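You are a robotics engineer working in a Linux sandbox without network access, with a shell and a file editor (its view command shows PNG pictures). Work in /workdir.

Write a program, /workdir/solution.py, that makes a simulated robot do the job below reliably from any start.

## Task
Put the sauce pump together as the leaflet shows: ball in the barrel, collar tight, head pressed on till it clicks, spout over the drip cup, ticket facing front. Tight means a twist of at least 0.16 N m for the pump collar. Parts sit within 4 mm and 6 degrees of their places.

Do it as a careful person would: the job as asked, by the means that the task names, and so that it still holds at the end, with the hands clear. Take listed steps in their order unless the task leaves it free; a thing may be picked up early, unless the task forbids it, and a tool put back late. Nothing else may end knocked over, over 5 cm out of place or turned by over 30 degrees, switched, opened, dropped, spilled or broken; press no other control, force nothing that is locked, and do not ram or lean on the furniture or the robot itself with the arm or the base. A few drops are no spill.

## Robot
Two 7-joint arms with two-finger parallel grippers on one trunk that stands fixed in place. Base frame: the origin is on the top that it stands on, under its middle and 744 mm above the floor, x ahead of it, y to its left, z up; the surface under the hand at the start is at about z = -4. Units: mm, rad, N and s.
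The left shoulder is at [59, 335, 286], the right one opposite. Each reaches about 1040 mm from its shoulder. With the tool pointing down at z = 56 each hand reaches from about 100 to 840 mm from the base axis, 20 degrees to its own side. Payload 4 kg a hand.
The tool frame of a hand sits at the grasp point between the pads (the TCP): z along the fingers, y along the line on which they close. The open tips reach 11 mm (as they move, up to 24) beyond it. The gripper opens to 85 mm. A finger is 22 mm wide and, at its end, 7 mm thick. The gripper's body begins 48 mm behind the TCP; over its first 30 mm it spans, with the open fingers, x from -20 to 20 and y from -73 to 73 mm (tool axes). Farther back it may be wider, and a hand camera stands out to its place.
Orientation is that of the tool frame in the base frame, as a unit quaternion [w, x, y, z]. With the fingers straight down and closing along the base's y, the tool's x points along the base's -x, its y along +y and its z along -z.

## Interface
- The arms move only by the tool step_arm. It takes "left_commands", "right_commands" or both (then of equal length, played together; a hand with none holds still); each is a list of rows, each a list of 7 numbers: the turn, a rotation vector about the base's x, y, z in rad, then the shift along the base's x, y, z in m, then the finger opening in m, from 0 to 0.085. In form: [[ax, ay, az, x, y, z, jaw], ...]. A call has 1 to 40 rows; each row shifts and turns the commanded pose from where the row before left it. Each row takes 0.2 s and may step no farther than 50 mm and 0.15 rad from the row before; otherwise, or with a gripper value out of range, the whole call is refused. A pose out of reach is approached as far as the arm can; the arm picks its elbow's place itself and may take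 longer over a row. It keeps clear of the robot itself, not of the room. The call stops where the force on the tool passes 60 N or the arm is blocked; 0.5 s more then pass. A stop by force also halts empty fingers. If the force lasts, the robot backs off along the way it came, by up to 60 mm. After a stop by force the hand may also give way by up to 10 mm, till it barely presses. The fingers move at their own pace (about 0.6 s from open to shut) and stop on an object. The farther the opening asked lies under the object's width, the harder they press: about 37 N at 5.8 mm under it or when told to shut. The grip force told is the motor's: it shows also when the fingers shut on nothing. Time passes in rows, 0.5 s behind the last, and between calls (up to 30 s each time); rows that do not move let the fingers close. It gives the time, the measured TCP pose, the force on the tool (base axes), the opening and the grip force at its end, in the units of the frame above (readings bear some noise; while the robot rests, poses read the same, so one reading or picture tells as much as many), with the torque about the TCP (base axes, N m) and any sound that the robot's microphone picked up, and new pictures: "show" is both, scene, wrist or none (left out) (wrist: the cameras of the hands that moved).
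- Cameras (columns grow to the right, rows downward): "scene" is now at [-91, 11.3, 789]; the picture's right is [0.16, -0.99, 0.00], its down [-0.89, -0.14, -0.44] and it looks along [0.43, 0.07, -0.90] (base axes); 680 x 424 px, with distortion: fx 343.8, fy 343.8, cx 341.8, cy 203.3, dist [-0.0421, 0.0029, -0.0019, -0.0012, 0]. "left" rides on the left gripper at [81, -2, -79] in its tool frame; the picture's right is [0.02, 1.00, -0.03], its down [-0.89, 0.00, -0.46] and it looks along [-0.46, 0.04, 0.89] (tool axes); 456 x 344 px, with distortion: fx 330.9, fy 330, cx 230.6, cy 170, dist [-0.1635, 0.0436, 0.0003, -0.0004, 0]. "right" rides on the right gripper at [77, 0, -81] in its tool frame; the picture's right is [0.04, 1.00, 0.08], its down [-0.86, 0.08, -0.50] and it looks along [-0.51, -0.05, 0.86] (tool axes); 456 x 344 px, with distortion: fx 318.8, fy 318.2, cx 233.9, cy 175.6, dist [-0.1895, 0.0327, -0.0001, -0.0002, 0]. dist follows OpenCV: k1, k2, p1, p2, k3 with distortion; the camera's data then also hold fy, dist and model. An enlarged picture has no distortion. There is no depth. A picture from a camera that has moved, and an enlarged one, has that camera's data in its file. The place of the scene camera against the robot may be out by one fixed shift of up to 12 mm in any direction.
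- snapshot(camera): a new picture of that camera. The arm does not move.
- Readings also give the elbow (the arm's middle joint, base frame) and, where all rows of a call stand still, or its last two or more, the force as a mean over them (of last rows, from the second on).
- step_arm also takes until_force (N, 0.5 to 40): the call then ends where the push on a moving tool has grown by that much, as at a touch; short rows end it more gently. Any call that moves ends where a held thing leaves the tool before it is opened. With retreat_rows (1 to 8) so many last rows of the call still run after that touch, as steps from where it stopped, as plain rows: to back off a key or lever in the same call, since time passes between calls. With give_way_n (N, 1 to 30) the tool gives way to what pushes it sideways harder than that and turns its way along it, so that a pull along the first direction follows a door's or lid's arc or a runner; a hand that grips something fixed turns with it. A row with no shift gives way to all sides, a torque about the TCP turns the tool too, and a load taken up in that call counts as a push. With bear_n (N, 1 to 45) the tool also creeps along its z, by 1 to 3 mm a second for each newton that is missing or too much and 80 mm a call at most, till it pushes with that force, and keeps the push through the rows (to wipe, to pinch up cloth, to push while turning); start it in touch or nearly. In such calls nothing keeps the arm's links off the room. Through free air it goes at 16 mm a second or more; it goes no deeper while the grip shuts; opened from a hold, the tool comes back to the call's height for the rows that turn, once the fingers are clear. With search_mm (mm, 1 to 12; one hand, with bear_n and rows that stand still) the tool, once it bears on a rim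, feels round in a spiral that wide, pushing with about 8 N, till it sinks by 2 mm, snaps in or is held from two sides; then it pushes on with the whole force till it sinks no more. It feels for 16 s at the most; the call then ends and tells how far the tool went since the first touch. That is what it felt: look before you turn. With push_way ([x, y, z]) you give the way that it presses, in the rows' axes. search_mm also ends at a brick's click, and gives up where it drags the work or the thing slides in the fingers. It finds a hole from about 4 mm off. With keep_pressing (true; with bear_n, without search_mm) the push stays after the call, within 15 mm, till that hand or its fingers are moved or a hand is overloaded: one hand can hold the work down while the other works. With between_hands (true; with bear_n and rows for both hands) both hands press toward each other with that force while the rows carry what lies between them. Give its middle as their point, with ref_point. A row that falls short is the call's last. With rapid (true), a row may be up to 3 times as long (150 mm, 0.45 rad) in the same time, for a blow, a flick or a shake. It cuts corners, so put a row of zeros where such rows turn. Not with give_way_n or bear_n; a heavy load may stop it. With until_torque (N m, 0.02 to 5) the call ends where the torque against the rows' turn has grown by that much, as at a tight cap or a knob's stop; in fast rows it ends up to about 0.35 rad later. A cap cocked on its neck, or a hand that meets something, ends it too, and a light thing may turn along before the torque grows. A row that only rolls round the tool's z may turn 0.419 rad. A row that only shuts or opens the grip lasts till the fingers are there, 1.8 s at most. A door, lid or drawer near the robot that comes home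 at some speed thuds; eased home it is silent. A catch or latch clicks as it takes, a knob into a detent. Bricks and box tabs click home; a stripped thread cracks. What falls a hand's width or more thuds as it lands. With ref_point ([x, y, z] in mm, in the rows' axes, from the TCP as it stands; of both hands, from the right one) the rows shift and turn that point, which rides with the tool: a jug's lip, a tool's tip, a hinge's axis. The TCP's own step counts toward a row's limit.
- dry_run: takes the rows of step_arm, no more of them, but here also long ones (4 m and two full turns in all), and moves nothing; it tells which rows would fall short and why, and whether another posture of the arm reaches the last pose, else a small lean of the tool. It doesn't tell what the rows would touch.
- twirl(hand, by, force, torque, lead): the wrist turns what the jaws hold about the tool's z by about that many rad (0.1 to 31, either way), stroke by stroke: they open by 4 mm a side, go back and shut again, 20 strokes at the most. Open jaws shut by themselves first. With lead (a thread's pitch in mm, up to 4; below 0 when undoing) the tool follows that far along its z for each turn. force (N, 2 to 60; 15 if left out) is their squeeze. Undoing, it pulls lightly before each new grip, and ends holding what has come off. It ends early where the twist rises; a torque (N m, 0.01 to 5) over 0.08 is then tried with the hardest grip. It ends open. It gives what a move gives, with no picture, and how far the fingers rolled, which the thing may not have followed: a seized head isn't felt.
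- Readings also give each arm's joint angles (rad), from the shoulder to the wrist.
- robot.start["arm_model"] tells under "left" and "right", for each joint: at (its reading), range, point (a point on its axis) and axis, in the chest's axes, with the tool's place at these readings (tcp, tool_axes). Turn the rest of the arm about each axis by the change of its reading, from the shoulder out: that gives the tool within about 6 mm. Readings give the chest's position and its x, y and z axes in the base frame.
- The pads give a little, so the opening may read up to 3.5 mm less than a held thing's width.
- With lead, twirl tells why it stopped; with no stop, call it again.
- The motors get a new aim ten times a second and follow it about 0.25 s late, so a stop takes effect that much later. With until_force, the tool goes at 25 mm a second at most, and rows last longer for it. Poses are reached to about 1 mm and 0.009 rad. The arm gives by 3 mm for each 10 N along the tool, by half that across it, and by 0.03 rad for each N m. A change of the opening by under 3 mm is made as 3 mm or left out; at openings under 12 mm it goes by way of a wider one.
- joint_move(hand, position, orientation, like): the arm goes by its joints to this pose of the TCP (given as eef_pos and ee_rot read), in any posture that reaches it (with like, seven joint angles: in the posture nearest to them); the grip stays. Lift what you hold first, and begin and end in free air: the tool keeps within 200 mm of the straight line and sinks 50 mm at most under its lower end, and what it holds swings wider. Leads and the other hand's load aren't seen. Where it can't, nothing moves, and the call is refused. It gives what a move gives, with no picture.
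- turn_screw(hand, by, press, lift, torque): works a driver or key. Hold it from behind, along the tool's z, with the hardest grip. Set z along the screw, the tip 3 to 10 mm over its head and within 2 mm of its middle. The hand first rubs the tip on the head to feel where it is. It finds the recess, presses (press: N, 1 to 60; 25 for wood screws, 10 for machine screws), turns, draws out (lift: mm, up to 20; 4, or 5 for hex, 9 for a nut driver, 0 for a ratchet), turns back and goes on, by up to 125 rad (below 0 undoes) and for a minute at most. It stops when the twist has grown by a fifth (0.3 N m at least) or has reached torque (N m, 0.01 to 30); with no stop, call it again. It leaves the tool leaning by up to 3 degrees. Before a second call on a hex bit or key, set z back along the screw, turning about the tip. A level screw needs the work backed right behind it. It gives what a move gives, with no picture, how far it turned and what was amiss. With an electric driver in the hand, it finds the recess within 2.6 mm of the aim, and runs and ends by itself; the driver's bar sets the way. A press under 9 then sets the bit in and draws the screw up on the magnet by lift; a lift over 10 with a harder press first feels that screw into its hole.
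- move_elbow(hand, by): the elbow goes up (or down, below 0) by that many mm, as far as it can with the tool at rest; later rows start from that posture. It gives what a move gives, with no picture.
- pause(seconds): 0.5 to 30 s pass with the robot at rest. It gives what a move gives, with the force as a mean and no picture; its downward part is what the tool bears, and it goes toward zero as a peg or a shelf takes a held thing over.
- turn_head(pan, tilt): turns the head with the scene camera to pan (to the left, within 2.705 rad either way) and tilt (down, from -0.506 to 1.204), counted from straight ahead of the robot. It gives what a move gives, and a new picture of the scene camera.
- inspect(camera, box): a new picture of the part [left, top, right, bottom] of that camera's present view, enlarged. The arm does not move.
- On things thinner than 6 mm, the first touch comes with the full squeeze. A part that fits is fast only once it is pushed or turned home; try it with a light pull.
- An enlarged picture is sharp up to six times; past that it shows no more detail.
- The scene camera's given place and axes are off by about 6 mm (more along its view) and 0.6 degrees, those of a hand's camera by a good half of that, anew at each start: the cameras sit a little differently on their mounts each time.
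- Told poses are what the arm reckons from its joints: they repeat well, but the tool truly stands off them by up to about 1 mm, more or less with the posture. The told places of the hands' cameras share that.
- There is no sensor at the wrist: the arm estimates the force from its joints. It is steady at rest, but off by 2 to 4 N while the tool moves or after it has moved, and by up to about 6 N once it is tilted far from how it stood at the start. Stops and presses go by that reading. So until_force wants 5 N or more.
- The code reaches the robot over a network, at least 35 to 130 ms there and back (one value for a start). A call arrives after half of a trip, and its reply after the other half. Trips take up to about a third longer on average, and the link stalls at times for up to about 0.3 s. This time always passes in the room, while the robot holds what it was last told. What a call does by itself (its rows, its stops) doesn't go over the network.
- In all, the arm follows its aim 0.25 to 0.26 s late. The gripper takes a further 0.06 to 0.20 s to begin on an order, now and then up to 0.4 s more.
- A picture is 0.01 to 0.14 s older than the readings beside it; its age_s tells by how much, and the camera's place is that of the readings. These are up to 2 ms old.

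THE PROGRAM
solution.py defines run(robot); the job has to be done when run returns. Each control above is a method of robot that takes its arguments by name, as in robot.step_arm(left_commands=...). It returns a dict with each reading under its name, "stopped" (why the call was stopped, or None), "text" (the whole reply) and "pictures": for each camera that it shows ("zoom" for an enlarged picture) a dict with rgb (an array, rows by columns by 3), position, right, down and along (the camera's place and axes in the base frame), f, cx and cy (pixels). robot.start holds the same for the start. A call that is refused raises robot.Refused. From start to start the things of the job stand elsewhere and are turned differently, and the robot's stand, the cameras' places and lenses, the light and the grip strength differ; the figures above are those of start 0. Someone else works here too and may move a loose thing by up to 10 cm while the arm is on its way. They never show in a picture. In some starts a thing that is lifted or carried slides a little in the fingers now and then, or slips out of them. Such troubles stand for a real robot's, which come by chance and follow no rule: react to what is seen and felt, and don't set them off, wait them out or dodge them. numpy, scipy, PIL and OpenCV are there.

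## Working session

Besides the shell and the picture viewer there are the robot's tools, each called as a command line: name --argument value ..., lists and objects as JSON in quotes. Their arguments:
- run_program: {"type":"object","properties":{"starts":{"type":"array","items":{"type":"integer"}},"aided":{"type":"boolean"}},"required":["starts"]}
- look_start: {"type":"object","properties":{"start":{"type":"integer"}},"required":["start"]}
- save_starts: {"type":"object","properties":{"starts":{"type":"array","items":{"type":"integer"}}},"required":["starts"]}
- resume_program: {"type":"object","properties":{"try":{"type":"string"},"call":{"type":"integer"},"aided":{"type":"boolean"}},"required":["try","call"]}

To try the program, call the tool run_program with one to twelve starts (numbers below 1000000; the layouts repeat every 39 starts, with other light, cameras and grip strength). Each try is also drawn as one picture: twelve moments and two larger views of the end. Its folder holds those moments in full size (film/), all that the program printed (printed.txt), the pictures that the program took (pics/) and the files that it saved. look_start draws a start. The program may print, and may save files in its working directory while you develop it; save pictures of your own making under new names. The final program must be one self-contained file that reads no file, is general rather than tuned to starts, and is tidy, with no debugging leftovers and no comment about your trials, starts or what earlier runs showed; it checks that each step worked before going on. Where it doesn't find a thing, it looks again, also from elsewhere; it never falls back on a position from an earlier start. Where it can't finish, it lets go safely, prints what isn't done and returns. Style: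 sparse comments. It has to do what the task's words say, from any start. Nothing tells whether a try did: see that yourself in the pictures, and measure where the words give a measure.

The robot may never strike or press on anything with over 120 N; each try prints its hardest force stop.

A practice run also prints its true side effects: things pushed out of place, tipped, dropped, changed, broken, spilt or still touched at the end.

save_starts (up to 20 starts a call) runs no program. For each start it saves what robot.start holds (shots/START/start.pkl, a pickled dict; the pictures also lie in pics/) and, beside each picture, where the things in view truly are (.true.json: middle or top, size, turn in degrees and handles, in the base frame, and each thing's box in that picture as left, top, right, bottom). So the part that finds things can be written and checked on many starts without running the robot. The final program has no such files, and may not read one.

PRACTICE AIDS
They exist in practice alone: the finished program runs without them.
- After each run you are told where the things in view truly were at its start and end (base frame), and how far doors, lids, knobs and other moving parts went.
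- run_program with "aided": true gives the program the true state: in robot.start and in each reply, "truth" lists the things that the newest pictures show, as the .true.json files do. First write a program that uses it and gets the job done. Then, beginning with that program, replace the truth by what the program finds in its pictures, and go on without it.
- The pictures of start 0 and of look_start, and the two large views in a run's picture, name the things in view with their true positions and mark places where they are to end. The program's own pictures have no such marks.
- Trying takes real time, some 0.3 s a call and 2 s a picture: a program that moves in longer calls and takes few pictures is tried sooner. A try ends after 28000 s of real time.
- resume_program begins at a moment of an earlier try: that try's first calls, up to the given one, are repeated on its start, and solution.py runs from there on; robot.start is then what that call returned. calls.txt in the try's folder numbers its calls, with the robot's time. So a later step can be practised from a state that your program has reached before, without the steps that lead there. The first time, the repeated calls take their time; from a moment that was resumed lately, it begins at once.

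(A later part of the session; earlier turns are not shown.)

```bash
cd /workdir && cat src/10* src/20*
```

```text
"""Assembles the sauce pump with two arms.

Parts are found by fitting solid models to enlarged camera pictures, moved along
collision-checked paths, and measured again in the hand and in their seats.
Lengths are in mm, angles in rad, poses are 4 x 4 matrices in the base frame.
"""
import itertools
from collections import namedtuple
from contextlib import suppress
from functools import cached_property, lru_cache

import cv2
import numpy as np
from scipy.optimize import minimize
from scipy.spatial.transform import Rotation

PI = np.pi
EX, EY, EZ = np.eye(3)
HERE = np.eye(4)
DOWN = np.diag([1.0, -1.0, -1.0])


# ---------------------------------------------------------------- geometry

def norm(v):
    return np.sqrt(np.sum(np.square(v), axis=-1))


def unit(v):
    return v / np.maximum(norm(v), 1e-12)[..., None]


def wrap(angle, period=2 * PI):
    return (angle + period / 2) % period - period / 2


def heading(v):
    return np.arctan2(v[1], v[0])


def level(angle):
    return np.array([np.cos(angle), np.sin(angle), 0.0])


def turn(rotvec):
    return cv2.Rodrigues(np.asarray(rotvec, float))[0]


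def rotvec_of(R):
    return Rotation.from_matrix(R).as_rotvec()


def swing(a, b):
    """The shortest rotation vector that takes direction a to direction b."""
    axis = np.cross(a, b)
    return unit(axis) * np.arctan2(norm(axis), np.dot(a, b))


def pose(p=(0, 0, 0), R=None):
    T = np.eye(4)
    T[:3, 3] = p
    if R is not None:
        T[:3, :3] = R
    return T


def upright(p, yaw=0.0):
    return pose(p, turn(EZ * yaw))


def shifted(T, by):
    return pose(T[:3, 3] + by, T[:3, :3])


def inverse(T):
    return pose(-T[:3, :3].T @ T[:3, 3], T[:3, :3].T)


def is_near(a, b, distance, angle):
    return norm(a[:3, 3] - b[:3, 3]) < distance and norm(rotvec_of(a[:3, :3].T @ b[:3, :3])) < angle


def apply(T, points):
    return np.asarray(points) @ T[:3, :3].T + T[:3, 3]


def thinned(points, count):
    return points[np.random.default_rng(0).permutation(len(points))[:count]]


def circle(count):
    a = np.arange(count) * 2 * PI / count
    return np.c_[np.cos(a), np.sin(a), np.zeros(count)]


def slab(origin, ways, low, high):
    """Where rays enter and leave the range from low to high."""
    ways = np.where(np.abs(ways) < 1e-9, 1e-9, ways)
    a, b = (low - origin) / ways, (high - origin) / ways
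    return np.minimum(a, b), np.maximum(a, b)


def first_hit(outer, inner=None):
    enter, leave = outer
    if inner is not None:
        in_hollow = (inner[0] <= enter + 1e-6) & (inner[1] > enter)
        enter = np.where(in_hollow, inner[1], enter)
    return np.where((enter < leave - 1e-6) & (enter > 0), enter, np.inf)


class Round:
    """A cylinder or cone about z, with an optional bore. Radii may be (foot, top) pairs."""

    def __init__(self, paint, z, radius, bore=0.0, at=HERE, rims=(0, 1), sides=True, mouth=True):
        self.paint, self.z, self.rims, self.sides, self.mouth = paint, np.array(z, float), rims, sides, mouth
        self.radius, self.bore, self.at = np.ones(2) * radius, np.ones(2) * bore, at

    def edges(self, eye):
        ring = circle(int(np.clip(self.radius.max() // 4 * 8 + 12, 20, 56)))
        points, ways = [], []
        for end in self.rims:
            for radius in (self.radius[end], self.bore[end] * self.mouth):
                if radius > 0:
                    points.append(ring * radius + EZ * self.z[end])
                    ways.append(np.cross(EZ, ring))
        if self.sides:
            slope = np.diff(self.radius)[0] / np.ptp(self.z)
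            reach = (self.radius[0] + slope * (eye[2] - self.z[0])) / max(norm(eye[:2]), 1e-6)
            count = int(np.clip(np.ptp(self.z) // 2, 3, 20))
            share = (np.arange(count)[:, None] + 0.5) / count
            for side in (-1, 1) if abs(reach) < 1 else ():
                out = level(heading(eye) + side * np.arccos(reach))
                foot, top = (out * r + EZ * z for r, z in zip(self.radius, self.z))
                points.append(foot + share * (top - foot))
                ways.append(np.tile(unit(top - foot), (count, 1)))
        return points, ways

    def span(self, origin, ways, radius):
        enter, leave = slab(origin[2], ways[:, 2], *self.z)
        slope = (radius[1] - radius[0]) / np.ptp(self.z)
        here, growth = radius[0] + slope * (origin[2] - self.z[0]), slope * ways[:, 2]
        a = ways[:, 0] ** 2 + ways[:, 1] ** 2 - growth ** 2
        a = np.where(np.abs(a) < 1e-12, 1e-12, a)
        b = ways[:, :2] @ origin[:2] - here * growth
        square = b * b - a * (origin[:2] @ origin[:2] - here * here)
        root = np.sqrt(np.maximum(square, 0))
        near = np.where((a < 0) & (growth < 0), -np.inf, (-b - root) / a)
        far = np.where((a < 0) & (growth > 0), np.inf, (-b + root) / a)
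        return np.maximum(enter, near), np.minimum(leave, far)

    def hit(self, origin, ways):
        inner = self.span(origin, ways, self.bore) if self.bore.any() else None
        return first_hit(self.span(origin, ways, self.radius), inner)

    def distance(self, points):
        r, z = norm(points[:, :2]), points[:, 2]
        across = r - np.interp(z, self.z, self.radius)
        if self.bore.any():
            across = np.maximum(across, np.interp(z, self.z, self.bore) - r)
        along = np.maximum(self.z[0] - z, z - self.z[1])
        outside = np.hypot(np.maximum(across, 0), np.maximum(along, 0))
        return outside + np.minimum(np.maximum(across, along), 0)

    def skin(self, gap):
        ring = circle(max(8, int(2 * PI * self.radius.max() / gap)))
        heights = np.linspace(*self.z, int(np.ptp(self.z) / gap) + 2)
        top = [ring * radius + EZ * self.z[1] for radius in np.arange(self.radius[1] - gap, self.bore[1], -gap)]
        return np.vstack([ring * np.interp(z, self.z, self.radius) + EZ * z for z in heights] + top)


class Coil(Round):
    """A helix of wire. Its core passes the given heights after the given numbers of turns."""

    def __init__(self, paint, radius, wire, turns, heights):
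        super().__init__(paint, (0, heights[-1] + wire), radius, radius - 2 * wire)
        run = np.linspace(0, turns[-1], 17 * turns[-1])
        core = np.c_[np.cos(2 * PI * run), np.sin(2 * PI * run)] * (radius - wire)
        self.core, self.wire = np.c_[core, np.interp(run, turns, heights)], wire
        self.veil = Round(paint, self.z + (3 * wire, -3 * wire), self.bore, self.bore - 0.1)

    def edges(self, eye):
        ways = unit(np.gradient(self.core, axis=0))
        aside = unit(np.cross(ways, self.core - eye)) * self.wire
        return [self.core + aside, self.core - aside], [ways, ways]

    def hit(self, origin, ways):
        return self.veil.hit(origin, ways)


class Block:
    """A box, optionally hollow or bored along z. A corner radius hides its upright edges."""

    def __init__(self, paint, x, y, z, wall=None, bore=0.0, corner=0.0, at=HERE, rims=(0, 1)):
        self.bore = Round(paint, z, bore) if bore else None
        self.paint, self.corner, self.at, self.rims = paint, corner, at, rims
        self.low, self.high = np.sort(np.array([x, y, z], float)).T
        self.wall = None if wall is None else np.append(np.ones(2) * wall, 0)

    def edges(self, eye):
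        points, ways = [], []
        boxes = [(self.low, self.high)]
        if self.wall is not None:
            boxes.append((self.low + self.wall, self.high - self.wall))
        for index, box in enumerate(boxes if self.rims else ()):
            for axis in range(2 if self.corner or index else 3):
                start, stop = box[0][axis] + self.corner, box[1][axis] - self.corner
                count = int(np.clip((stop - start) // 2, 2, 20))
                run = start + (np.arange(count) + 0.5) / count * (stop - start)
                choices = [(0, 1), (0, 1), self.rims]
                choices[axis] = (0,)
                for ends in itertools.product(*choices):
                    line = np.tile([box[e][k] for k, e in enumerate(ends)], (count, 1))
                    line[:, axis] = run
                    points.append(line)
                    ways.append(np.tile(np.eye(3)[axis], (count, 1)))
        return points, ways

    def hit(self, origin, ways):
        def span(inset):
            enter, leave = slab(origin, ways, self.low + inset, self.high - inset)
            return enter.max(1), leave.min(1)
        if self.bore:
            return first_hit(span(0), self.bore.span(origin, ways, self.bore.radius))
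        return first_hit(span(0), None if self.wall is None else span(self.wall))

    def distance(self, points):
        gaps = np.maximum(self.low - points, points - self.high)
        result = norm(np.maximum(gaps, 0)) + np.minimum(gaps.max(1), 0)
        if self.wall is not None:
            result = np.maximum(result, -(gaps + self.wall)[:, :2].max(1))
        return result

    def skin(self, gap):
        runs = [np.linspace(a, b, int((b - a) / gap) + 2) for a, b in zip(self.low, self.high)]
        grid = np.stack(np.meshgrid(*runs), -1).reshape(-1, 3)
        on_face = (grid == self.low) | (grid == self.high)
        if self.wall is None:
            return grid[on_face.any(1)]
        outer = grid[on_face[:, :2].any(1)]
        return np.vstack([outer, np.clip(outer, self.low + self.wall, self.high - self.wall)])


class Sphere:
    def __init__(self, paint, radius, at=HERE):
        self.paint, self.radius, self.at = paint, radius, at

    def edges(self, eye):
        way, share = unit(eye), self.radius / norm(eye)
        ring = circle(36) @ turn(swing(EZ, way)).T
        return [self.radius * (way * share + ring * np.sqrt(1 - share ** 2))], [np.cross(way, ring)]

    def hit(self, origin, ways):
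        b = ways @ origin
        root = np.sqrt(np.maximum(b * b - origin @ origin + self.radius ** 2, 0))
        return first_hit((-b - root, -b + root))

    def distance(self, points):
        return norm(points) - self.radius

    def skin(self, gap):
        ring = circle(max(8, int(2 * PI * self.radius / gap) // 4 * 4)) * self.radius
        return np.vstack([np.roll(ring, k, axis=1) for k in range(3)])


class Body:
    """A named set of solids with a pose and a size factor."""

    def __init__(self, name, solids, at=HERE, scale=1.0, hull=None):
        self.name, self.solids, self.at, self.scale = name, solids, at, scale
        self.hull = np.vstack([apply(s.at, s.skin(1e3)) for s in solids]) if hull is None else hull

    def moved(self, at, scale=None):
        return Body(self.name, self.solids, at, scale or self.scale, self.hull)

    def resized(self, scale, about):
        return self.moved(shifted(self.at, (self.origin - about) * (scale / self.scale - 1)), scale)

    @property
    def origin(self):
        return self.at[:3, 3]

    @property
    def axis(self):
        return self.at[:3, 2]

    @property
    def yaw(self):
        return heading(self.at[:3, 0])

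    @cached_property
    def corners(self):
        return self.point(self.hull)

    @cached_property
    def middle(self):
        return self.point((self.hull.min(0) + self.hull.max(0)) / 2)

    @cached_property
    def reach(self):
        return norm(self.corners - self.middle).max()

    @property
    def height(self):
        return self.hull[:, 2].max() * self.scale

    @property
    def foot(self):
        return self.corners[:, 2].min()

    @property
    def top(self):
        return self.corners[:, 2].max()

    @cached_property
    def cloud(self):
        return self.skin(16 if self.solids[0].paint in ("robot", "brown", "paper") else 5)

    def point(self, local):
        return apply(self.at, np.multiply(local, self.scale))

    def local(self, points):
        return apply(inverse(self.at), points) / self.scale

    def _by_solid(self, points):
        local = self.local(points)
        return [(s, local if s.at is HERE else apply(inverse(s.at), local)) for s in self.solids]

    def edges(self, eye):
        points, ways = [], []
        for solid, local in self._by_solid(eye):
            p, w = solid.edges(local)
            if p:
                points.append(self.point(apply(solid.at, np.vstack(p))))
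                ways.append(np.vstack(w) @ (self.at @ solid.at)[:3, :3].T)
        return np.vstack(points), np.vstack(ways)

    def hits(self, eye, ways):
        """Ray lengths to each solid, one row a solid."""
        return self.scale * np.array([s.hit(local, ways @ (self.at @ s.at)[:3, :3]) for s, local in self._by_solid(eye)])

    def distance(self, points):
        return self.scale * np.min([s.distance(local) for s, local in self._by_solid(points)], 0)

    def clearance(self, points, far=30.0):
        local = self.local(points)
        near = np.all((local > self.hull.min(0) - far) & (local < self.hull.max(0) + far), 1)
        return min(self.distance(points[near]).min(), far) if near.any() else far

    def skin(self, gap):
        return self.point(np.vstack([apply(s.at, s.skin(gap)) for s in self.solids]))


def ray_lengths(bodies, eye, ways):
    lengths = np.full(len(ways), np.inf)
    for body in bodies:
        toward = body.middle - eye
        near = toward @ toward - (ways @ toward) ** 2 < 1.2 * body.reach ** 2
        if near.any():
            lengths[near] = np.minimum(lengths[near], body.hits(eye, ways[near]).min(0))
    return lengths


def in_sight(points, eye, bodies, slack=1.0):
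    return ray_lengths(bodies, eye, unit(points - eye)) > norm(points - eye) - slack


# ---------------------------------------------------------------- models, at nominal size

def both(half):
    return -half, half


def on(x, y, z=0.0):
    return pose((x, y, z))


def rod(start, end, radius):
    way = end - start
    return Round("robot", (-radius, norm(way) + radius), radius, at=pose(start, turn(swing(EZ, way))))


SHAPES = {
    "stand": [Block("steel", (-127, 62.8), (-136.3, 63.5), (0, 5)),
              Block("steel", both(58.25), both(58.25), (5, 80), wall=5.5, rims=(1,)),
              Round("steel", (5, 10), 25.5, 23, on(-95, 0)),
              Block("black", both(7.4), both(32.7), (5, 18.5), wall=(4.6, 5), at=on(-48.6, -100))],
    "pot": [Block("black", both(49.9), both(49.9), (0, 100.6), wall=3, corner=6),
            Block("black", both(47), both(47), (0, 3), rims=())],
    "lid": [Block("white", both(46), both(46), (0, 5.7), bore=15.6, rims=()),
            Block("white", both(54), both(54), (5.7, 8.8), bore=15.6),
            Round("white", (8.8, 27.8), 19.1, 15.6, rims=(1,))],
    "barrel": [Round("white", (0, 48), 5.8, rims=(0,)),
               Round("white", (48, 55.8), (5.8, 15), rims=()),
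               Round("white", (55.8, 113.6), 15, 11.9, rims=(0,), mouth=False),
               Round("white", (113.6, 116.5), 18.8, 11.9, mouth=False),
               Round("white", (116.5, 128.9), 15, 11.9, rims=(1,))],
    "ball": [Sphere("chrome", 6.65, on(0, 0, 6.65))],
    "spring": [Coil("wire", 10.4, 0.6, (0, 1, 7, 8), (0.8, 2.95, 31.8, 33.9))],
    "plunger": [Round("blue", (0, 12.6), 11.3),
                Round("mirror", (12.6, 56.6), 5.75),
                Round("mirror", (56.6, 65.4), 4.25, rims=(1,)),
                Round("chrome", (65.4, 66.7), (4.25, 3.15), rims=(1,), sides=False)],
    "collar": [Round("black", (0, 26), 25.2, 20, rims=(0,)),
               Round("black", (26, 30.3), 25.2, 6.7, rims=(1,))],
    "head": [Round("red", (0, 9.75), 10.9, rims=(0,)),
             Round("red", (9.75, 23.6), 16.25),
             Round("red", (23.6, 26), (15, 10), rims=(), sides=False),
             Round("red", (16, 95), 4.2, at=pose((0, 0, 17.1), turn(EY * -1.591)), rims=()),
             Sphere("red", 4.2, on(-94.3, 0, 15.2)),
             Round("red", (1, 15), 4.2, at=on(-94.3, 0), rims=())],
    "cup": [Round("white", (0, 3), (21.05, 21.45), rims=(0,)),
            Round("white", (3, 9.5), (21.45, 22.3), (18.7, 19.5), rims=()),
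            Round("white", (9.5, 24.6), (22.3, 26.05), (19.5, 23.3), rims=(1,))],
    "ticket": [Block("yellow", both(1.8), both(26.1), (0, 44.2))],
    "rest": [Block("green", (2.7, 19.1), both(33.6), (0, 14.7)),
             Block("green", (-19.1, -2.7), both(33.6), (0, 14.7)),
             Block("green", both(2.7), both(33.6), (0, 5), rims=())],
    "board": [Block("green", both(67), both(67), (0, 5)),
              Round("green", (5, 43.8), 10.3, 6.3, on(38.7, 33.8), rims=(1,)),
              Round("green", (5, 13), 16.1, 12.2, on(38.7, -33.8), rims=(1,)),
              Round("green", (5, 13), 15.7, 11.8, on(-38.7, 33.8), rims=(1,)),
              Round("green", (5, 7.3), 9.2, 5.5, on(-38.7, -33.8), rims=(1,), sides=False)],
}

# How a thing is found: a paint that shows in a spot of some radius round an anchor point, the search span and
# step, its turn symmetry (0 is round) and the turns from upright into the other ways that it can lie.
Looks = namedtuple("Looks", "paint anchor radius span step symmetry lying")
LOOKS = {
    "stand": Looks("steel", (-25, -25, 30), 70, 50, 3.5, 1, []),
    "board": Looks("green", (0, 0, 5), 50, 25, 2.5, 1, []),
    "rest": Looks("green", (0, 0, 10), 20, 16, 1.7, 2, []),
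    "pot": Looks("black", (0, 0, 50), 45, 25, 2.5, 4, [EY * PI / 2]),
    "lid": Looks("white", (0, 0, 10), 40, 30, 2.5, 4, [EY * PI]),
    "barrel": Looks("white", (0, 0, 90), 12, 24, 1.7, 0, [EY * 1.51]),
    "ball": Looks("chrome", (0, 0, 6.65), 4, 12, 0.9, 0, []),
    "spring": Looks("wire", (0, 0, 17), 9, 14, 1.3, 0, [EY * PI / 2]),
    "plunger": Looks("blue", (0, 0, 7), 8, 14, 1.3, 0, [EY * 1.69]),
    "collar": Looks("black", (0, 0, 15), 20, 20, 1.7, 0, [EY * PI, EY * PI / 2]),
    "head": Looks("red", (0, 0, 17), 13, 10, 2.0, 1, [EX * PI, EX * PI / 2, EX * -PI / 2]),
    "cup": Looks("white", (0, 0, 12), 20, 24, 1.7, 0, [EY * PI, EY * 1.37]),
    "ticket": Looks("yellow", (0, 0, 25), 8, 18, 1.3, 2, [EY * PI / 2]),
}

MAST = Body("mast", [Round("robot", (0, 60), 62),
                     Round("robot", (60, 130), 30),
                     Block("robot", (-115, 60), both(26), (128, 152)),
                     rod(np.array([-22, 0, 160]), np.array([-150, 0, 620]), 22)])
ARM_BASE = [Block("robot", both(49), both(49), (-10, 6)), Round("robot", (6, 340), 49)]
UPPER_ARM, FOREARM, WRIST_TO_TCP = 421.0, 314.0, 309.5
REACH = 256, 720


def leaflet_shape(stretch):
    return [Block("paper", (0, 2), both(210), (0, 323 * stretch), at=pose((-70, 0, 2), turn(EY * 0.61)))]


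def carton_shape(stretch):
    return [Block("brown", both(75), both(120), (0, 200 * stretch))]


def fingertip(jaw):
    """How far the fingertips reach beyond the TCP at an opening."""
    return np.sqrt(57.3 ** 2 - (jaw / 2 - 5.6) ** 2) - 33.25


def pad_model(name, jaw, at):
    """The light strips on the finger pads' near sides, and the pads' far edges."""
    length, solids = fingertip(jaw) - np.array([37.44, 5]), []
    for side in (1, -1):
        solids += [Block("robot", (10.99, 11), side * (jaw / 2 + np.array([1.57, 6.61])), length, rims=(0,)),
                   Block("robot", (-11, -10.99), side * (jaw / 2 + np.array([0, 0.01])), length, rims=(0,))]
    return Body(name, solids, at)


@lru_cache
def hand_model(name, jaw):
    """The room taken by the gripper with its camera and wrist, in the tool frame."""
    tip, half, span = fingertip(jaw), jaw / 2, 62 + 12 * jaw / 85
    finger = [(11, 0, 6.6, tip - 37.5, tip),
              (7, 2, 13.5, tip - 40, tip - 6),
              (14, 2, 22, tip - 46, tip - 38.5),
              (14, 2, 31, -48, tip - 44),
              (19.5, 1, 14, -48, tip - 41),
              (14, 2, (31 + span - half) / 2, -48, tip - 51),
              (14, 2, span - half, -48, -42)]
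    solids = [Block("robot", both(x), (side * (half + inner), side * (half + outer)), z)
              for x, inner, outer, *z in finger for side in (1, -1)]
    solids += [Block("robot", both(20), both(span), (-95, -48)),
               Block("robot", both(33), both(43), (-98, -62)),
               Round("robot", (-135, -98), 39),
               Round("robot", (-360, -135), 47),
               Block("robot", (-56, -30), both(25), (-124, -82)),
               Block("robot", (30, 100), both(24), (-125, -76)),
               Block("robot", (37, 80), both(46), (-177, -135))]
    return Body(name, solids)
```

```bash
cd /workdir && cat src/30* src/40*
```

```text
# ---------------------------------------------------------------- pictures and model fitting

class Lens:
    """One of the robot's cameras, with the correction found for its told pose."""

    def __init__(self, name, data):
        self.name, self.data, self.fix = name, data, HERE
        self.size = np.array(data["rgb"].shape[1::-1])

    def pixels(self, at, points):
        """Pixels of points in the plain, distorted picture taken from the pose at."""
        local = apply(inverse(at), points)
        flat = local[:, :2] / np.maximum(local[:, 2:], 1.0)
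        flat *= np.minimum(1, 1.4 / np.maximum(norm(flat), 1e-6))[:, None]
        data, square = self.data, np.sum(flat ** 2, 1, keepdims=True)
        k1, k2 = data.get("dist", (0, 0))[:2]
        bent = flat * (1 + k1 * square + k2 * square ** 2)
        return bent * (data["f"], data.get("fy", data["f"])) + (data["cx"], data["cy"])

    def covers(self, at, points, border=4):
        pixels = self.pixels(at, points)
        return np.all((pixels > border) & (pixels < self.size - border), 1)


def told_pose(data):
    axes = np.column_stack([data["right"], data["down"], data["along"]])
    return pose(data["position"], Rotation.from_matrix(axes).as_matrix())


def stitched(overview, tiles):
    """Lays sharp tiles over an overview from the same viewpoint, in the overview's colours."""
    gain = np.median([tile["f"] for tile in tiles]) / overview["f"]
    image = cv2.resize(overview["rgb"], None, fx=gain, fy=gain, interpolation=cv2.INTER_CUBIC)
    whole = dict(overview, rgb=image, **{key: overview[key] * gain for key in ("f", "cx", "cy")})
    for tile in tiles:
        scale = whole["f"] / tile["f"]
        corner = np.array([whole[key] - scale * tile[key] for key in ("cx", "cy")])
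        low = np.maximum(corner + 2, 0).astype(int)
        high = np.minimum(corner + scale * np.array(tile["rgb"].shape[1::-1]) - 1, image.shape[1::-1]).astype(int)
        warp = np.c_[scale * np.eye(2), corner - low + (scale - 1) / 2]
        sharp = cv2.warpAffine(tile["rgb"], warp, (high - low).tolist(), flags=cv2.INTER_CUBIC)
        patch = image[low[1]:high[1], low[0]:high[0]]
        wanted, present = (cv2.blur(part.astype(np.float32), (121, 121)) + 1 for part in (patch, sharp))
        patch[:] = np.clip(sharp * wanted / present + 0.5, 0, 255)
    return whole


def sample(image, pixels):
    flat = pixels.reshape(len(pixels), -1, 2).astype(np.float32)
    values = cv2.remap(image, flat, None, cv2.INTER_LINEAR, borderMode=cv2.BORDER_REPLICATE)
    return values.reshape(pixels.shape[:-1] + image.shape[2:])


def edge_field(image, blur, floor=2.0):
    """Edge direction as a doubled-angle vector whose length tends to 1 on clear edges."""
    smooth = cv2.GaussianBlur(image, (0, 0), 0.8)
    gx, gy = (cv2.Sobel(smooth, cv2.CV_32F, dx, 1 - dx, scale=1 / 8) for dx in (1, 0))
    mean = np.full((1, 3), 1 / 3, np.float32)
    xx, xy, yy = (cv2.GaussianBlur(cv2.transform(g, mean), (0, 0), blur)
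                  for g in (gx * gx, gx * gy, gy * gy))
    return np.dstack([xx - yy, 2 * xy]) / (xx + yy + floor ** 2 / max(blur, 1))[..., None]


def doubled(normals):
    return np.c_[normals[:, 0] ** 2 - normals[:, 1] ** 2, 2 * normals[:, 0] * normals[:, 1]]


def ramp(values, zero, one):
    return np.clip((values - zero) / (one - zero), 0, 1)


def speckle(light, density):
    """How much the brightness changes each mm, in the direction where it changes least."""
    gy, gx = np.gradient(cv2.GaussianBlur(light, (0, 0), max(0.7 * density - 0.5, 0.1)) * np.float32(density))
    xx, xy, yy = (cv2.GaussianBlur(g, (0, 0), 1.5 * density) for g in (gx * gx, gx * gy, gy * gy))
    return np.sqrt(np.abs((xx + yy) / 2 - np.hypot((xx - yy) / 2, xy)))


def paint_rules(image, density):
    """For each paint, a function that maps how well each pixel matches it.

    Colours are taken relative to the blue table and to the grey things in the same picture.
    """
    red, green, blue = cv2.split(np.log(cv2.GaussianBlur(image, (0, 0), 0.8) + 8))
    warm, tint, light = red - blue, green - (red + blue) / 2, (red + green + blue) / 3

    def typical(values, where, otherwise):
        values = values[::4, ::4][where[::4, ::4]]
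        return float(np.median(values)) if len(values) > 50 else otherwise

    table = warm < -0.2
    light -= typical(light, table, light.mean())
    grey = (np.abs(warm - 0.07) < 0.15) & (np.abs(tint) < 0.09) & (light > 0)
    warm -= typical(warm, grey, 0.05)
    tint -= typical(tint, grey, 0.0)
    cool, slope = warm / typical(warm, table, -0.45), tint / np.maximum(warm, 0.1)
    return {
        "table": lambda: ramp(cool, 0.5, 0.7) * ramp(cool, 2.0, 1.6) * ramp(light, -1.1, -0.7),
        "white": lambda: ramp(np.abs(cool), 0.4, 0.2) * ramp(tint, 0.08, 0.04) * ramp(light, -0.5, 0),
        "paper": lambda: ramp(np.abs(cool), 0.4, 0.2),
        "steel": lambda: ramp(np.abs(cool - 0.1), 0.55, 0.3) * ramp(tint, 0.08, 0.04) * ramp(light, -1.2, -0.7),
        "black": lambda: ramp(light, -0.15, -0.6) * ramp(warm, 0.4, 0.2),
        "blue": lambda: ramp(cool, 1.2, 1.8),
        "green": lambda: ramp(np.abs(cool - 0.45), 0.42, 0.25) * ramp(tint, 0.03, 0.07),
        "brown": lambda: ramp(warm, 0.2, 0.4) * ramp(np.abs(slope - 0.12), 0.22, 0.15),
        "yellow": lambda: ramp(warm, 0.15, 0.35) * ramp(slope, 0.22, 0.3),
        "red": lambda: ramp(warm, 0.25, 0.5) * ramp(slope, -0.03, -0.1),
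        "mirror": lambda: np.full_like(light, 0.7),
        "chrome": lambda: ramp(cool, 1.1, 0.7) * ramp(speckle(light, density), 0.02, 0.07),
        "wire": lambda: ramp(np.abs(cool), 1.0, 0.6) * ramp(speckle(light, density), 0.015, 0.045) * ramp(light, -1, -0.6),
    }


class Picture:
    """An enlarged, distortion-free picture and the bodies known to be in the way."""

    def __init__(self, data, lens, robot=(), subjects=None, focus=None):
        self.image = data["rgb"].astype(np.float32)
        self.size = np.array(self.image.shape[1::-1])
        self.f, self.centre = data["f"], np.array([data["cx"], data["cy"]]) - 0.5
        self.told, self.lens = told_pose(data), lens
        self.offset, self.slack = np.zeros(3), 1.0
        self.robot, self.screens = list(robot), list(robot)
        self.subjects, self._maps = subjects, {}
        self.focus = self.on_level(self.size / 2, 0) if focus is None else focus

    @property
    def at(self):
        return shifted(self.told @ self.lens.fix, self.offset)

    @property
    def eye(self):
        return self.at[:3, 3]

    def project(self, points):
        local = apply(inverse(self.at), points)
        return local[..., :2] / np.maximum(local[..., 2:], 1.0) * self.f + self.centre

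    def rays(self, pixels):
        flat = (np.asarray(pixels) - self.centre) / self.f
        return unit(np.concatenate([flat, np.ones_like(flat[..., :1])], -1)) @ self.at[:3, :3].T

    def on_level(self, pixels, z):
        ways = self.rays(pixels)
        return self.eye + ways * (z - self.eye[2]) / np.minimum(ways[..., 2:], -0.05)

    def inside(self, pixels, border=3):
        return np.all((pixels > border) & (pixels < self.size - 1 - border), -1)

    def density(self, point):
        """Pixels per mm at a point."""
        return self.f / max(apply(inverse(self.at), point)[2], 1.0)

    def field(self, blur):
        blur = 2 ** (round(2 * np.log2(max(blur, 0.7))) / 2)
        if blur not in self._maps:
            self._maps[blur] = edge_field(self.image, blur)
        return self._maps[blur]

    @cached_property
    def rules(self):
        return paint_rules(self.image, self.density(self.focus))

    def paint(self, name):
        if name not in self._maps:
            self._maps[name] = self.rules[name]()
        return self._maps[name]

    def shows(self, body):
        return self.subjects is None or body.name in self.subjects

    def others(self, body):
        return [b for b in self.screens if b.name != body.name]

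    def outline(self, body, berth=0.0):
        """Visible edge points of a body, berth mm clear of what stands before it, with pixels and normals."""
        points, ways = body.edges(self.eye)
        pixels = self.project(points)
        along = self.project(points + 0.1 * ways) - pixels
        keep = self.inside(pixels) & (norm(along) > 0.02 * self.density(points.mean(0)))
        keep[keep] = in_sight(points[keep], self.eye, [body] + self.others(body))
        aside = berth * unit(np.cross(ways, points - self.eye))
        for beside in (points + aside, points - aside) if berth else ():
            keep[keep] = in_sight(beside[keep], self.eye, self.others(body), 8)
        return points[keep], pixels[keep], unit(along[keep])[:, ::-1] * (1, -1)

    def patches(self, body):
        """Pixels at which a body should show, and its paints there."""
        corners = self.project(body.corners)
        low, high = np.maximum(corners.min(0), 0), np.minimum(corners.max(0), self.size - 1)
        pixels = low + np.stack(np.meshgrid(*[np.linspace(0.02, 0.98, 22)] * 2), -1).reshape(-1, 2) * (high - low)
        ways = self.rays(pixels)
        hits = body.hits(self.eye, ways)
        keep = self.inside(pixels, 0) & (hits.min(0) < ray_lengths(self.others(body), self.eye, ways))
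        return pixels[keep], np.array([s.paint for s in body.solids])[hits.argmin(0)[keep]]

    def best_shift(self, body, span, blur, coloured=False):
        """The picture shift within span mm that matches the body best, and its score."""
        points, pixels, normals = self.outline(body)
        if len(points) < 12:
            return np.zeros(2), 0.0
        density, skip = self.density(points.mean(0)), len(points) // 150 + 1
        step = max(blur * density, 1.0)
        run = np.arange(-int(span * density / step), int(span * density / step) + 1) * step
        shifts = np.stack(np.meshgrid(run, run), -1).reshape(-1, 2)
        found = sample(self.field(0.7 * step), pixels[::skip, None] + shifts)
        scores = np.einsum("psk,pk->s", found, doubled(normals[::skip])) / len(found)
        if coloured:
            pixels, paints = self.patches(body)
            matches = [sample(self.paint(paint), pixels[paints == paint][::2, None] + shifts)
                       for paint in self.rules if paint in paints]
            scores *= np.vstack(matches).mean(0) if matches else 0
        return shifts[scores.argmax()], scores.max()

    def blank(self, image, body, grow=0):
        """Zeroes the pixels of an image that a body covers."""
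        for solid in body.solids:
            points = body.point(apply(solid.at, solid.skin(40)))
            points = points[apply(inverse(self.at), points)[:, 2] > 40]
            if len(points):
                hull = cv2.convexHull(self.project(points).astype(np.int32))
                cv2.fillConvexPoly(image, hull, 0)
                cv2.polylines(image, [hull], True, 0, 1 + 2 * grow)

    def share_seen(self, body):
        points = body.edges(self.eye)[0]
        return len(self.outline(body)[0]) / max(in_sight(points, self.eye, [body]).sum(), 1)

    def score(self, body, blur=0.6, coloured=False):
        return self.best_shift(body, 0, blur, coloured)[1]

    def edge_offsets(self, pixels, normals, width):
        """Distance along each normal to the likeliest edge within about width pixels."""
        half = int(np.ceil(2 * width)) + 4
        run = np.arange(-half, half + 1)
        along = normals[:, ::-1] * (1, -1)
        spots = (pixels[:, None, None] + run[:, None, None] * normals[:, None, None]
                 + np.array([-2.0, -1, 0, 1, 2])[:, None] * along[:, None, None])
        profile = sample(self.image, spots).mean(2)
        slope = 2 * (profile[:, 3:-1] - profile[:, 1:-3]) + profile[:, 4:] - profile[:, :-4]
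        slope = norm(slope) / (8 * np.sqrt(3))
        before, peak, after, run = slope[:, :-2], slope[:, 1:-1], slope[:, 2:], run[3:-3]
        strength = peak ** 2 / (peak ** 2 + 2.5 ** 2)
        merit = strength * peak ** 0.3 * np.exp(-0.5 * (run / width) ** 2)
        merit *= (peak >= before) & (peak > after)
        best = np.arange(len(pixels)), merit.argmax(1)
        curve = np.maximum(2 * peak[best] - before[best] - after[best], 1e-6)
        offsets = run[best[1]] + np.clip(0.5 * (after[best] - before[best]) / curve, -0.5, 0.5)
        return offsets, strength[best] * (merit[best] > 0)

    def leverage(self, points, pixels, normals):
        """Pixels moved along the normals for each mm that the points move."""
        depth = apply(inverse(self.at), points)[:, 2:]
        sideways = np.sum((pixels - self.centre) * normals, 1, keepdims=True)
        return np.c_[self.f * normals, -sideways] / depth @ self.at[:3, :3].T



class Estimate:
    """A body being fitted. Shift and twist tell how far it may be off along and about the frame's axes."""

    def __init__(self, body, shift, twist, size=0.004, frame=None):
        self.prior = self.body = body
        self.frame = pose(body.origin) if frame is None else frame
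        self.spread = np.r_[np.ones(3) * shift, np.ones(3) * twist, size] + 1e-5

    def set(self, values):
        change = self.frame @ pose(values[:3], turn(values[3:6])) @ inverse(self.frame)
        grown = self.prior.resized(self.prior.scale * (1 + values[6]), self.frame[:3, 3])
        self.body = grown.moved(change @ grown.at)

    def columns(self, points, leverage):
        axes, pivot = self.frame[:3, :3], apply(self.body.at @ inverse(self.prior.at), self.frame[:3, 3])
        growth = np.sum(leverage * (points - pivot), 1)
        return np.c_[leverage @ axes, np.cross(points - pivot, leverage) @ axes, growth]


def fit(pictures, estimates, span=4.0, width=1.5, finest=0.3, lenses=()):
    """Moves the estimates, and corrects the given lenses, till outlines lie on the pictures' edges.

    Outlines are first shifted as a whole by up to span mm; single edges are sought within width mm.
    """
    spreads = ([e.spread for e in estimates] + [np.repeat([6, 0.01], 3)] * len(lenses)
               + [np.full(3, p.slack) for p in pictures])
    ends = np.cumsum([len(spread) for spread in spreads])
    slots = {id(thing): slice(end - len(spread), end)
             for thing, spread, end in zip([*estimates, *lenses, *pictures], spreads, ends)}
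    stiffness, values = np.concatenate(spreads) ** -2.0, np.zeros(ends[-1])
    for lens in lenses:
        values[slots[id(lens)]] = np.r_[lens.fix[:3, 3], rotvec_of(lens.fix[:3, :3])]
    for picture in pictures:
        values[slots[id(picture)]] = picture.offset
    for span, width in zip((span, span / 3, 0, 0, 0, 0), np.geomspace(width, finest, 6)):
        rows, offsets, weights = [np.zeros((0, len(values)))], [[]], [[]]
        fitted = [e.body for e in estimates]
        for picture in pictures:
            picture.screens = [b for b in picture.screens if b.name not in [f.name for f in fitted]] + fitted
        for picture, estimate in itertools.product(pictures, estimates):
            points, pixels, normals = picture.outline(estimate.body, 1.5 * width) if picture.shows(estimate.body) else [()] * 3
            if len(points) < 12:
                continue
            density = picture.density(points.mean(0))
            loose = span and estimate.spread[:3].max() > 1 or span and lenses
            shift, score = picture.best_shift(estimate.body, span, width / 2) if loose else (np.zeros(2), 1)
            offset, strength = picture.edge_offsets(pixels + shift, normals, max(width * density, 1.0))
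            leverage, row = picture.leverage(points, pixels, normals), np.zeros((len(points), len(values)))
            row[:, slots[id(estimate)]] = estimate.columns(points, leverage)
            row[:, slots[id(picture)]] = -leverage
            if picture.lens in lenses:
                moment, axes = np.cross(points - picture.eye, leverage), picture.at[:3, :3]
                row[:, slots[id(picture.lens)]] = -np.c_[leverage @ axes, moment @ axes]
            noise = np.hypot(0.4, 0.15 * density)
            rows.append(row / noise)
            offsets.append((offset + normals @ shift) / noise)
            weights.append(strength * min(1, 60 / len(points)) * np.clip(3 * score - 0.5, 0, 1))
        rows, offsets, weights = np.vstack(rows), np.concatenate(offsets), np.concatenate(weights)
        step = np.zeros(len(values))
        for softness in np.array((20, 8, 3, 1.5, 1) if span else (1.5, 1, 1)) * 3.5 * width:
            trust = weights / (1 + ((offsets - rows @ step) / softness) ** 2)
            step = np.linalg.solve(rows.T @ (rows * trust[:, None]) + np.diag(stiffness),
                                   rows.T @ (trust * offsets) - stiffness * values)
        values += step
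        for estimate in estimates:
            estimate.set(values[slots[id(estimate)]])
        for lens in lenses:
            lens.fix = pose(values[slots[id(lens)]][:3], turn(values[slots[id(lens)]][3:]))
        for picture in pictures:
            picture.offset = values[slots[id(picture)]].copy()
    return [e.body for e in estimates]


# ---------------------------------------------------------------- what stands on the table

CELL = 2.0
GRID = np.stack(np.meshgrid(np.arange(-160, 1000, CELL), np.arange(-800, 900, CELL), [0.0], indexing="ij"), -1)[:, :, 0]


def cells(points):
    index = np.round((points[..., :2] - GRID[0, 0, :2]) / CELL).astype(int)
    return tuple(np.clip(index, 0, np.array(GRID.shape[:2]) - 1).T)


def peaks(chart, spacing, least):
    """Grid points at the highest values of a chart, best first and some way apart."""
    skip = max(int(spacing / CELL / 5), 1)
    values, points = chart[::skip, ::skip].ravel(), GRID[::skip, ::skip].reshape(-1, 3)
    order = np.argsort(-values)[:np.sum(values > least)]
    points = points[order]
    while len(points):
        yield points[0]
        points = points[np.abs(points - points[0]).max(1) > spacing]


class World:
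    def __init__(self):
        self.table, self.scale, self.bodies = -5.0, 1.0, {}
        self.margin = None

    def __getitem__(self, name):
        return self.bodies[name]

    def put(self, body):
        self.bodies[body.name] = body

    def without(self, *names):
        return [body for body in self.bodies.values() if body.name not in names]

    def chart(self, picture, paint, height, weight=1):
        pixels = picture.project(GRID + EZ * (self.table + height))
        return sample(picture.paint(paint) * weight, pixels) * picture.inside(pixels)

    def map_table(self, picture):
        """Charts how far each place lies inside the table's edge."""
        mask = (self.chart(picture, "table", 0) > 0.5).astype(np.uint8)
        mask = cv2.morphologyEx(mask, cv2.MORPH_OPEN, np.ones((21, 21)))
        cv2.fillConvexPoly(mask, cv2.convexHull(cv2.findNonZero(mask)), 1)
        self.margin = CELL * (cv2.distanceTransform(mask, cv2.DIST_L2, 3) - cv2.distanceTransform(1 - mask, cv2.DIST_L2, 3))

    def silhouette(self, picture, votes, name, shape, yaws, give):
        """The upright box that covers the most votes in the picture, and the share that vote for it."""
        sums, corners = np.cumsum(cv2.blur(votes, (5, 5)), 1), Body(name, shape(1)).corners
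        heat = cv2.blur(cv2.blur(votes[::4, ::4], (40, 40)), (20, 20))
        seed = picture.on_level(4.0 * np.array(cv2.minMaxLoc(heat)[3]), self.table + 100) - 100 * EZ
        run = np.linspace(0.01, 0.99, 50)[:, None, None]

        def placed(values):
            sizes = 1 + np.sin(values[3:]) * (0.1, give)
            return upright(seed + 60 * np.r_[values[:2], 0], values[2] / 2), *sizes

        def covered(values):
            at, scale, stretch = placed(values)
            pixels = picture.project(apply(at, corners * scale * (1, 1, stretch)))
            hull = cv2.convexHull(pixels.astype(np.float32))[:, 0]
            sides = np.roll(hull, -1, 0) - hull
            return sample(sums, hull + run * sides).mean(0) @ sides[:, 1], cv2.contourArea(hull)

        def climb(start):
            options = dict(initial_simplex=start + 0.6 * np.eye(6, 5), xatol=0.02, fatol=50)
            return minimize(lambda values: -covered(values)[0], start, method="Nelder-Mead", options=options)

        best = climb(min((climb(np.array([0, 0, 2 * yaw, 0, 0])) for yaw in yaws), key=lambda r: r.fun).x).x
        at, scale, stretch = placed(best)
        return Body(name, shape(stretch), at, scale), np.divide(*covered(best))

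    def find_obstacles(self, picture):
        """Finds the cartons and the leaflet."""
        paper, brown, table = (picture.paint(paint) for paint in ("paper", "brown", "table"))
        shown, over_table = np.pad(np.ones_like(paper)[4:-4, 4:-4], 4), np.zeros_like(paper)
        for body in picture.robot + [self["stand"]]:
            picture.blank(shown, body, 4)
        rim = picture.project(GRID[np.abs(self.margin - 4) < 2] + EZ * self.table)
        cv2.fillConvexPoly(over_table, cv2.convexHull(rim.astype(np.int32)), 1)
        votes = shown * (paper * over_table - table - brown)
        votes[int(picture.project(self["stand"].point((-120, 0, 0)))[1]):] = 0
        self.put(self.silhouette(picture, votes, "leaflet", leaflet_shape, self["stand"].yaw + np.r_[-0.2, 0.2], 0)[0])
        picture.blank(shown, self["leaflet"])
        votes = brown - shown * (paper + table)
        for number in range(3):
            carton, share = self.silhouette(picture, votes, f"carton {number}", carton_shape, np.arange(6) * PI / 6, 0.18)
            picture.blank(votes, carton, 8)
            if share > 0.2:
                self.put(carton.moved(carton.at, 1.06 * carton.scale))

    def gap_under(self, body):
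        """How far a body's foot is above what lies under its middle."""
        drop = ray_lengths(self.without(body.name), body.middle, -EZ[None])[0]
        return body.foot - max(body.middle[2] - drop, self.table)

    def free_spots(self, picture, radius, name):
        """Bare places on the table, first those that are roomy and near to both arms."""
        bare = cv2.medianBlur((self.chart(picture, "table", 0) > 0.5).astype(np.uint8), 5)
        for body in self.without(name):
            bare[cells(body.cloud)] = 0
        room = CELL * cv2.distanceTransform(bare, cv2.DIST_L2, 3)
        merit = (room > radius) * (1000 + 3 * np.minimum(room, radius + 40) - norm(GRID - (300, 0, 0)))
        return [spot + EZ * self.table for spot in itertools.islice(peaks(merit, 70, 0), 10)]

    def overlaps(self, body, others):
        points = body.skin(max(body.reach / 6, 4))
        points += unit(body.middle - points) * min(0.25 * body.reach, 12)
        return any(np.mean(other.distance(points[points[:, 2] > self.table + 7]) < 0) > 0.1 for other in others
                   if norm(other.middle - body.middle) < other.reach + body.reach)

    def spots(self, picture, name, height):
        """Points at a height over the table where the picture shows a thing's paint, best first."""
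        looks, unexplained = LOOKS[name], np.ones(picture.size[::-1], np.float32)
        for body in picture.screens:
            if looks.radius > 10 or body.name not in ("stand", "board"):
                picture.blank(unexplained, body)
        chart = self.chart(picture, looks.paint, height, 0.5 + unexplained / 2) * (self.margin > 0)
        chart = cv2.GaussianBlur(chart, (0, 0), 0.6 * looks.radius / CELL)
        if name == "stand":
            chart = ramp(chart, 0.6, 0.9) * cv2.blur(self.chart(picture, "table", 0), (181, 181))
        spots = np.array(list(itertools.islice(peaks(chart, looks.span, 0.2), 600))).reshape(-1, 3)
        spots = spots + EZ * (self.table + height)
        return spots[in_sight(spots, picture.eye, picture.screens, 25)]

    def matches(self, picture, name, lying, floor=2.0):
        """Likely poses of a thing that lies in a given way, as (score, body), best first."""
        looks, body = LOOKS[name], Body(name, SHAPES[name], pose(R=turn(lying)), self.scale)
        picture.screens = picture.robot + self.without(name)
        anchor = body.point(looks.anchor)
        symmetry = looks.symmetry if abs(body.axis[2]) > 0.99 else 1
        arc = 2 * PI * norm((body.corners - anchor)[:, :2]).max() / (2.2 * looks.step)
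        yaws = np.linspace(0, 2 * PI / symmetry, int(arc / symmetry), endpoint=False) if symmetry else np.zeros(1)
        if name == "stand":
            yaws = yaws[np.abs(wrap(yaws)) < 1.4]
        guesses = []
        for spot in self.spots(picture, name, anchor[2] - body.corners[:, 2].min() + floor)[:max(150 // len(yaws), 6)]:
            tries = [body.moved(upright(spot, yaw) @ shifted(body.at, -anchor)) for yaw in yaws]
            found = [(*picture.best_shift(b, looks.span, looks.step, True), b) for b in tries]
            shift, score, best = max(found, key=lambda entry: entry[1])
            way = picture.on_level(picture.project(spot) + shift, spot[2]) - spot
            guesses.append((score, best.moved(shifted(best.at, way))))
        results = []
        for _, body in sorted(guesses, key=lambda entry: -entry[0])[:8]:
            estimate = Estimate(body, (20, 20, 2), (0, 0, 0.2), 0.02 if name == "stand" else 0.005)
            body, = fit([picture], [estimate], 2 * looks.step, 1.3 * looks.step, looks.step / 4)
            picture.offset = np.zeros(3)
            if not self.overlaps(body, picture.others(body)):
                score = picture.score(body, looks.step / 2, True) * min(1, picture.share_seen(body) / 0.7) ** 0.5
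                results.append((score, body))
        results.sort(key=lambda entry: -entry[0])
        return [(score, body) for rank, (score, body) in enumerate(results)
                if all(norm(body.middle - better.middle) > 8 for _, better in results[:rank])]
```

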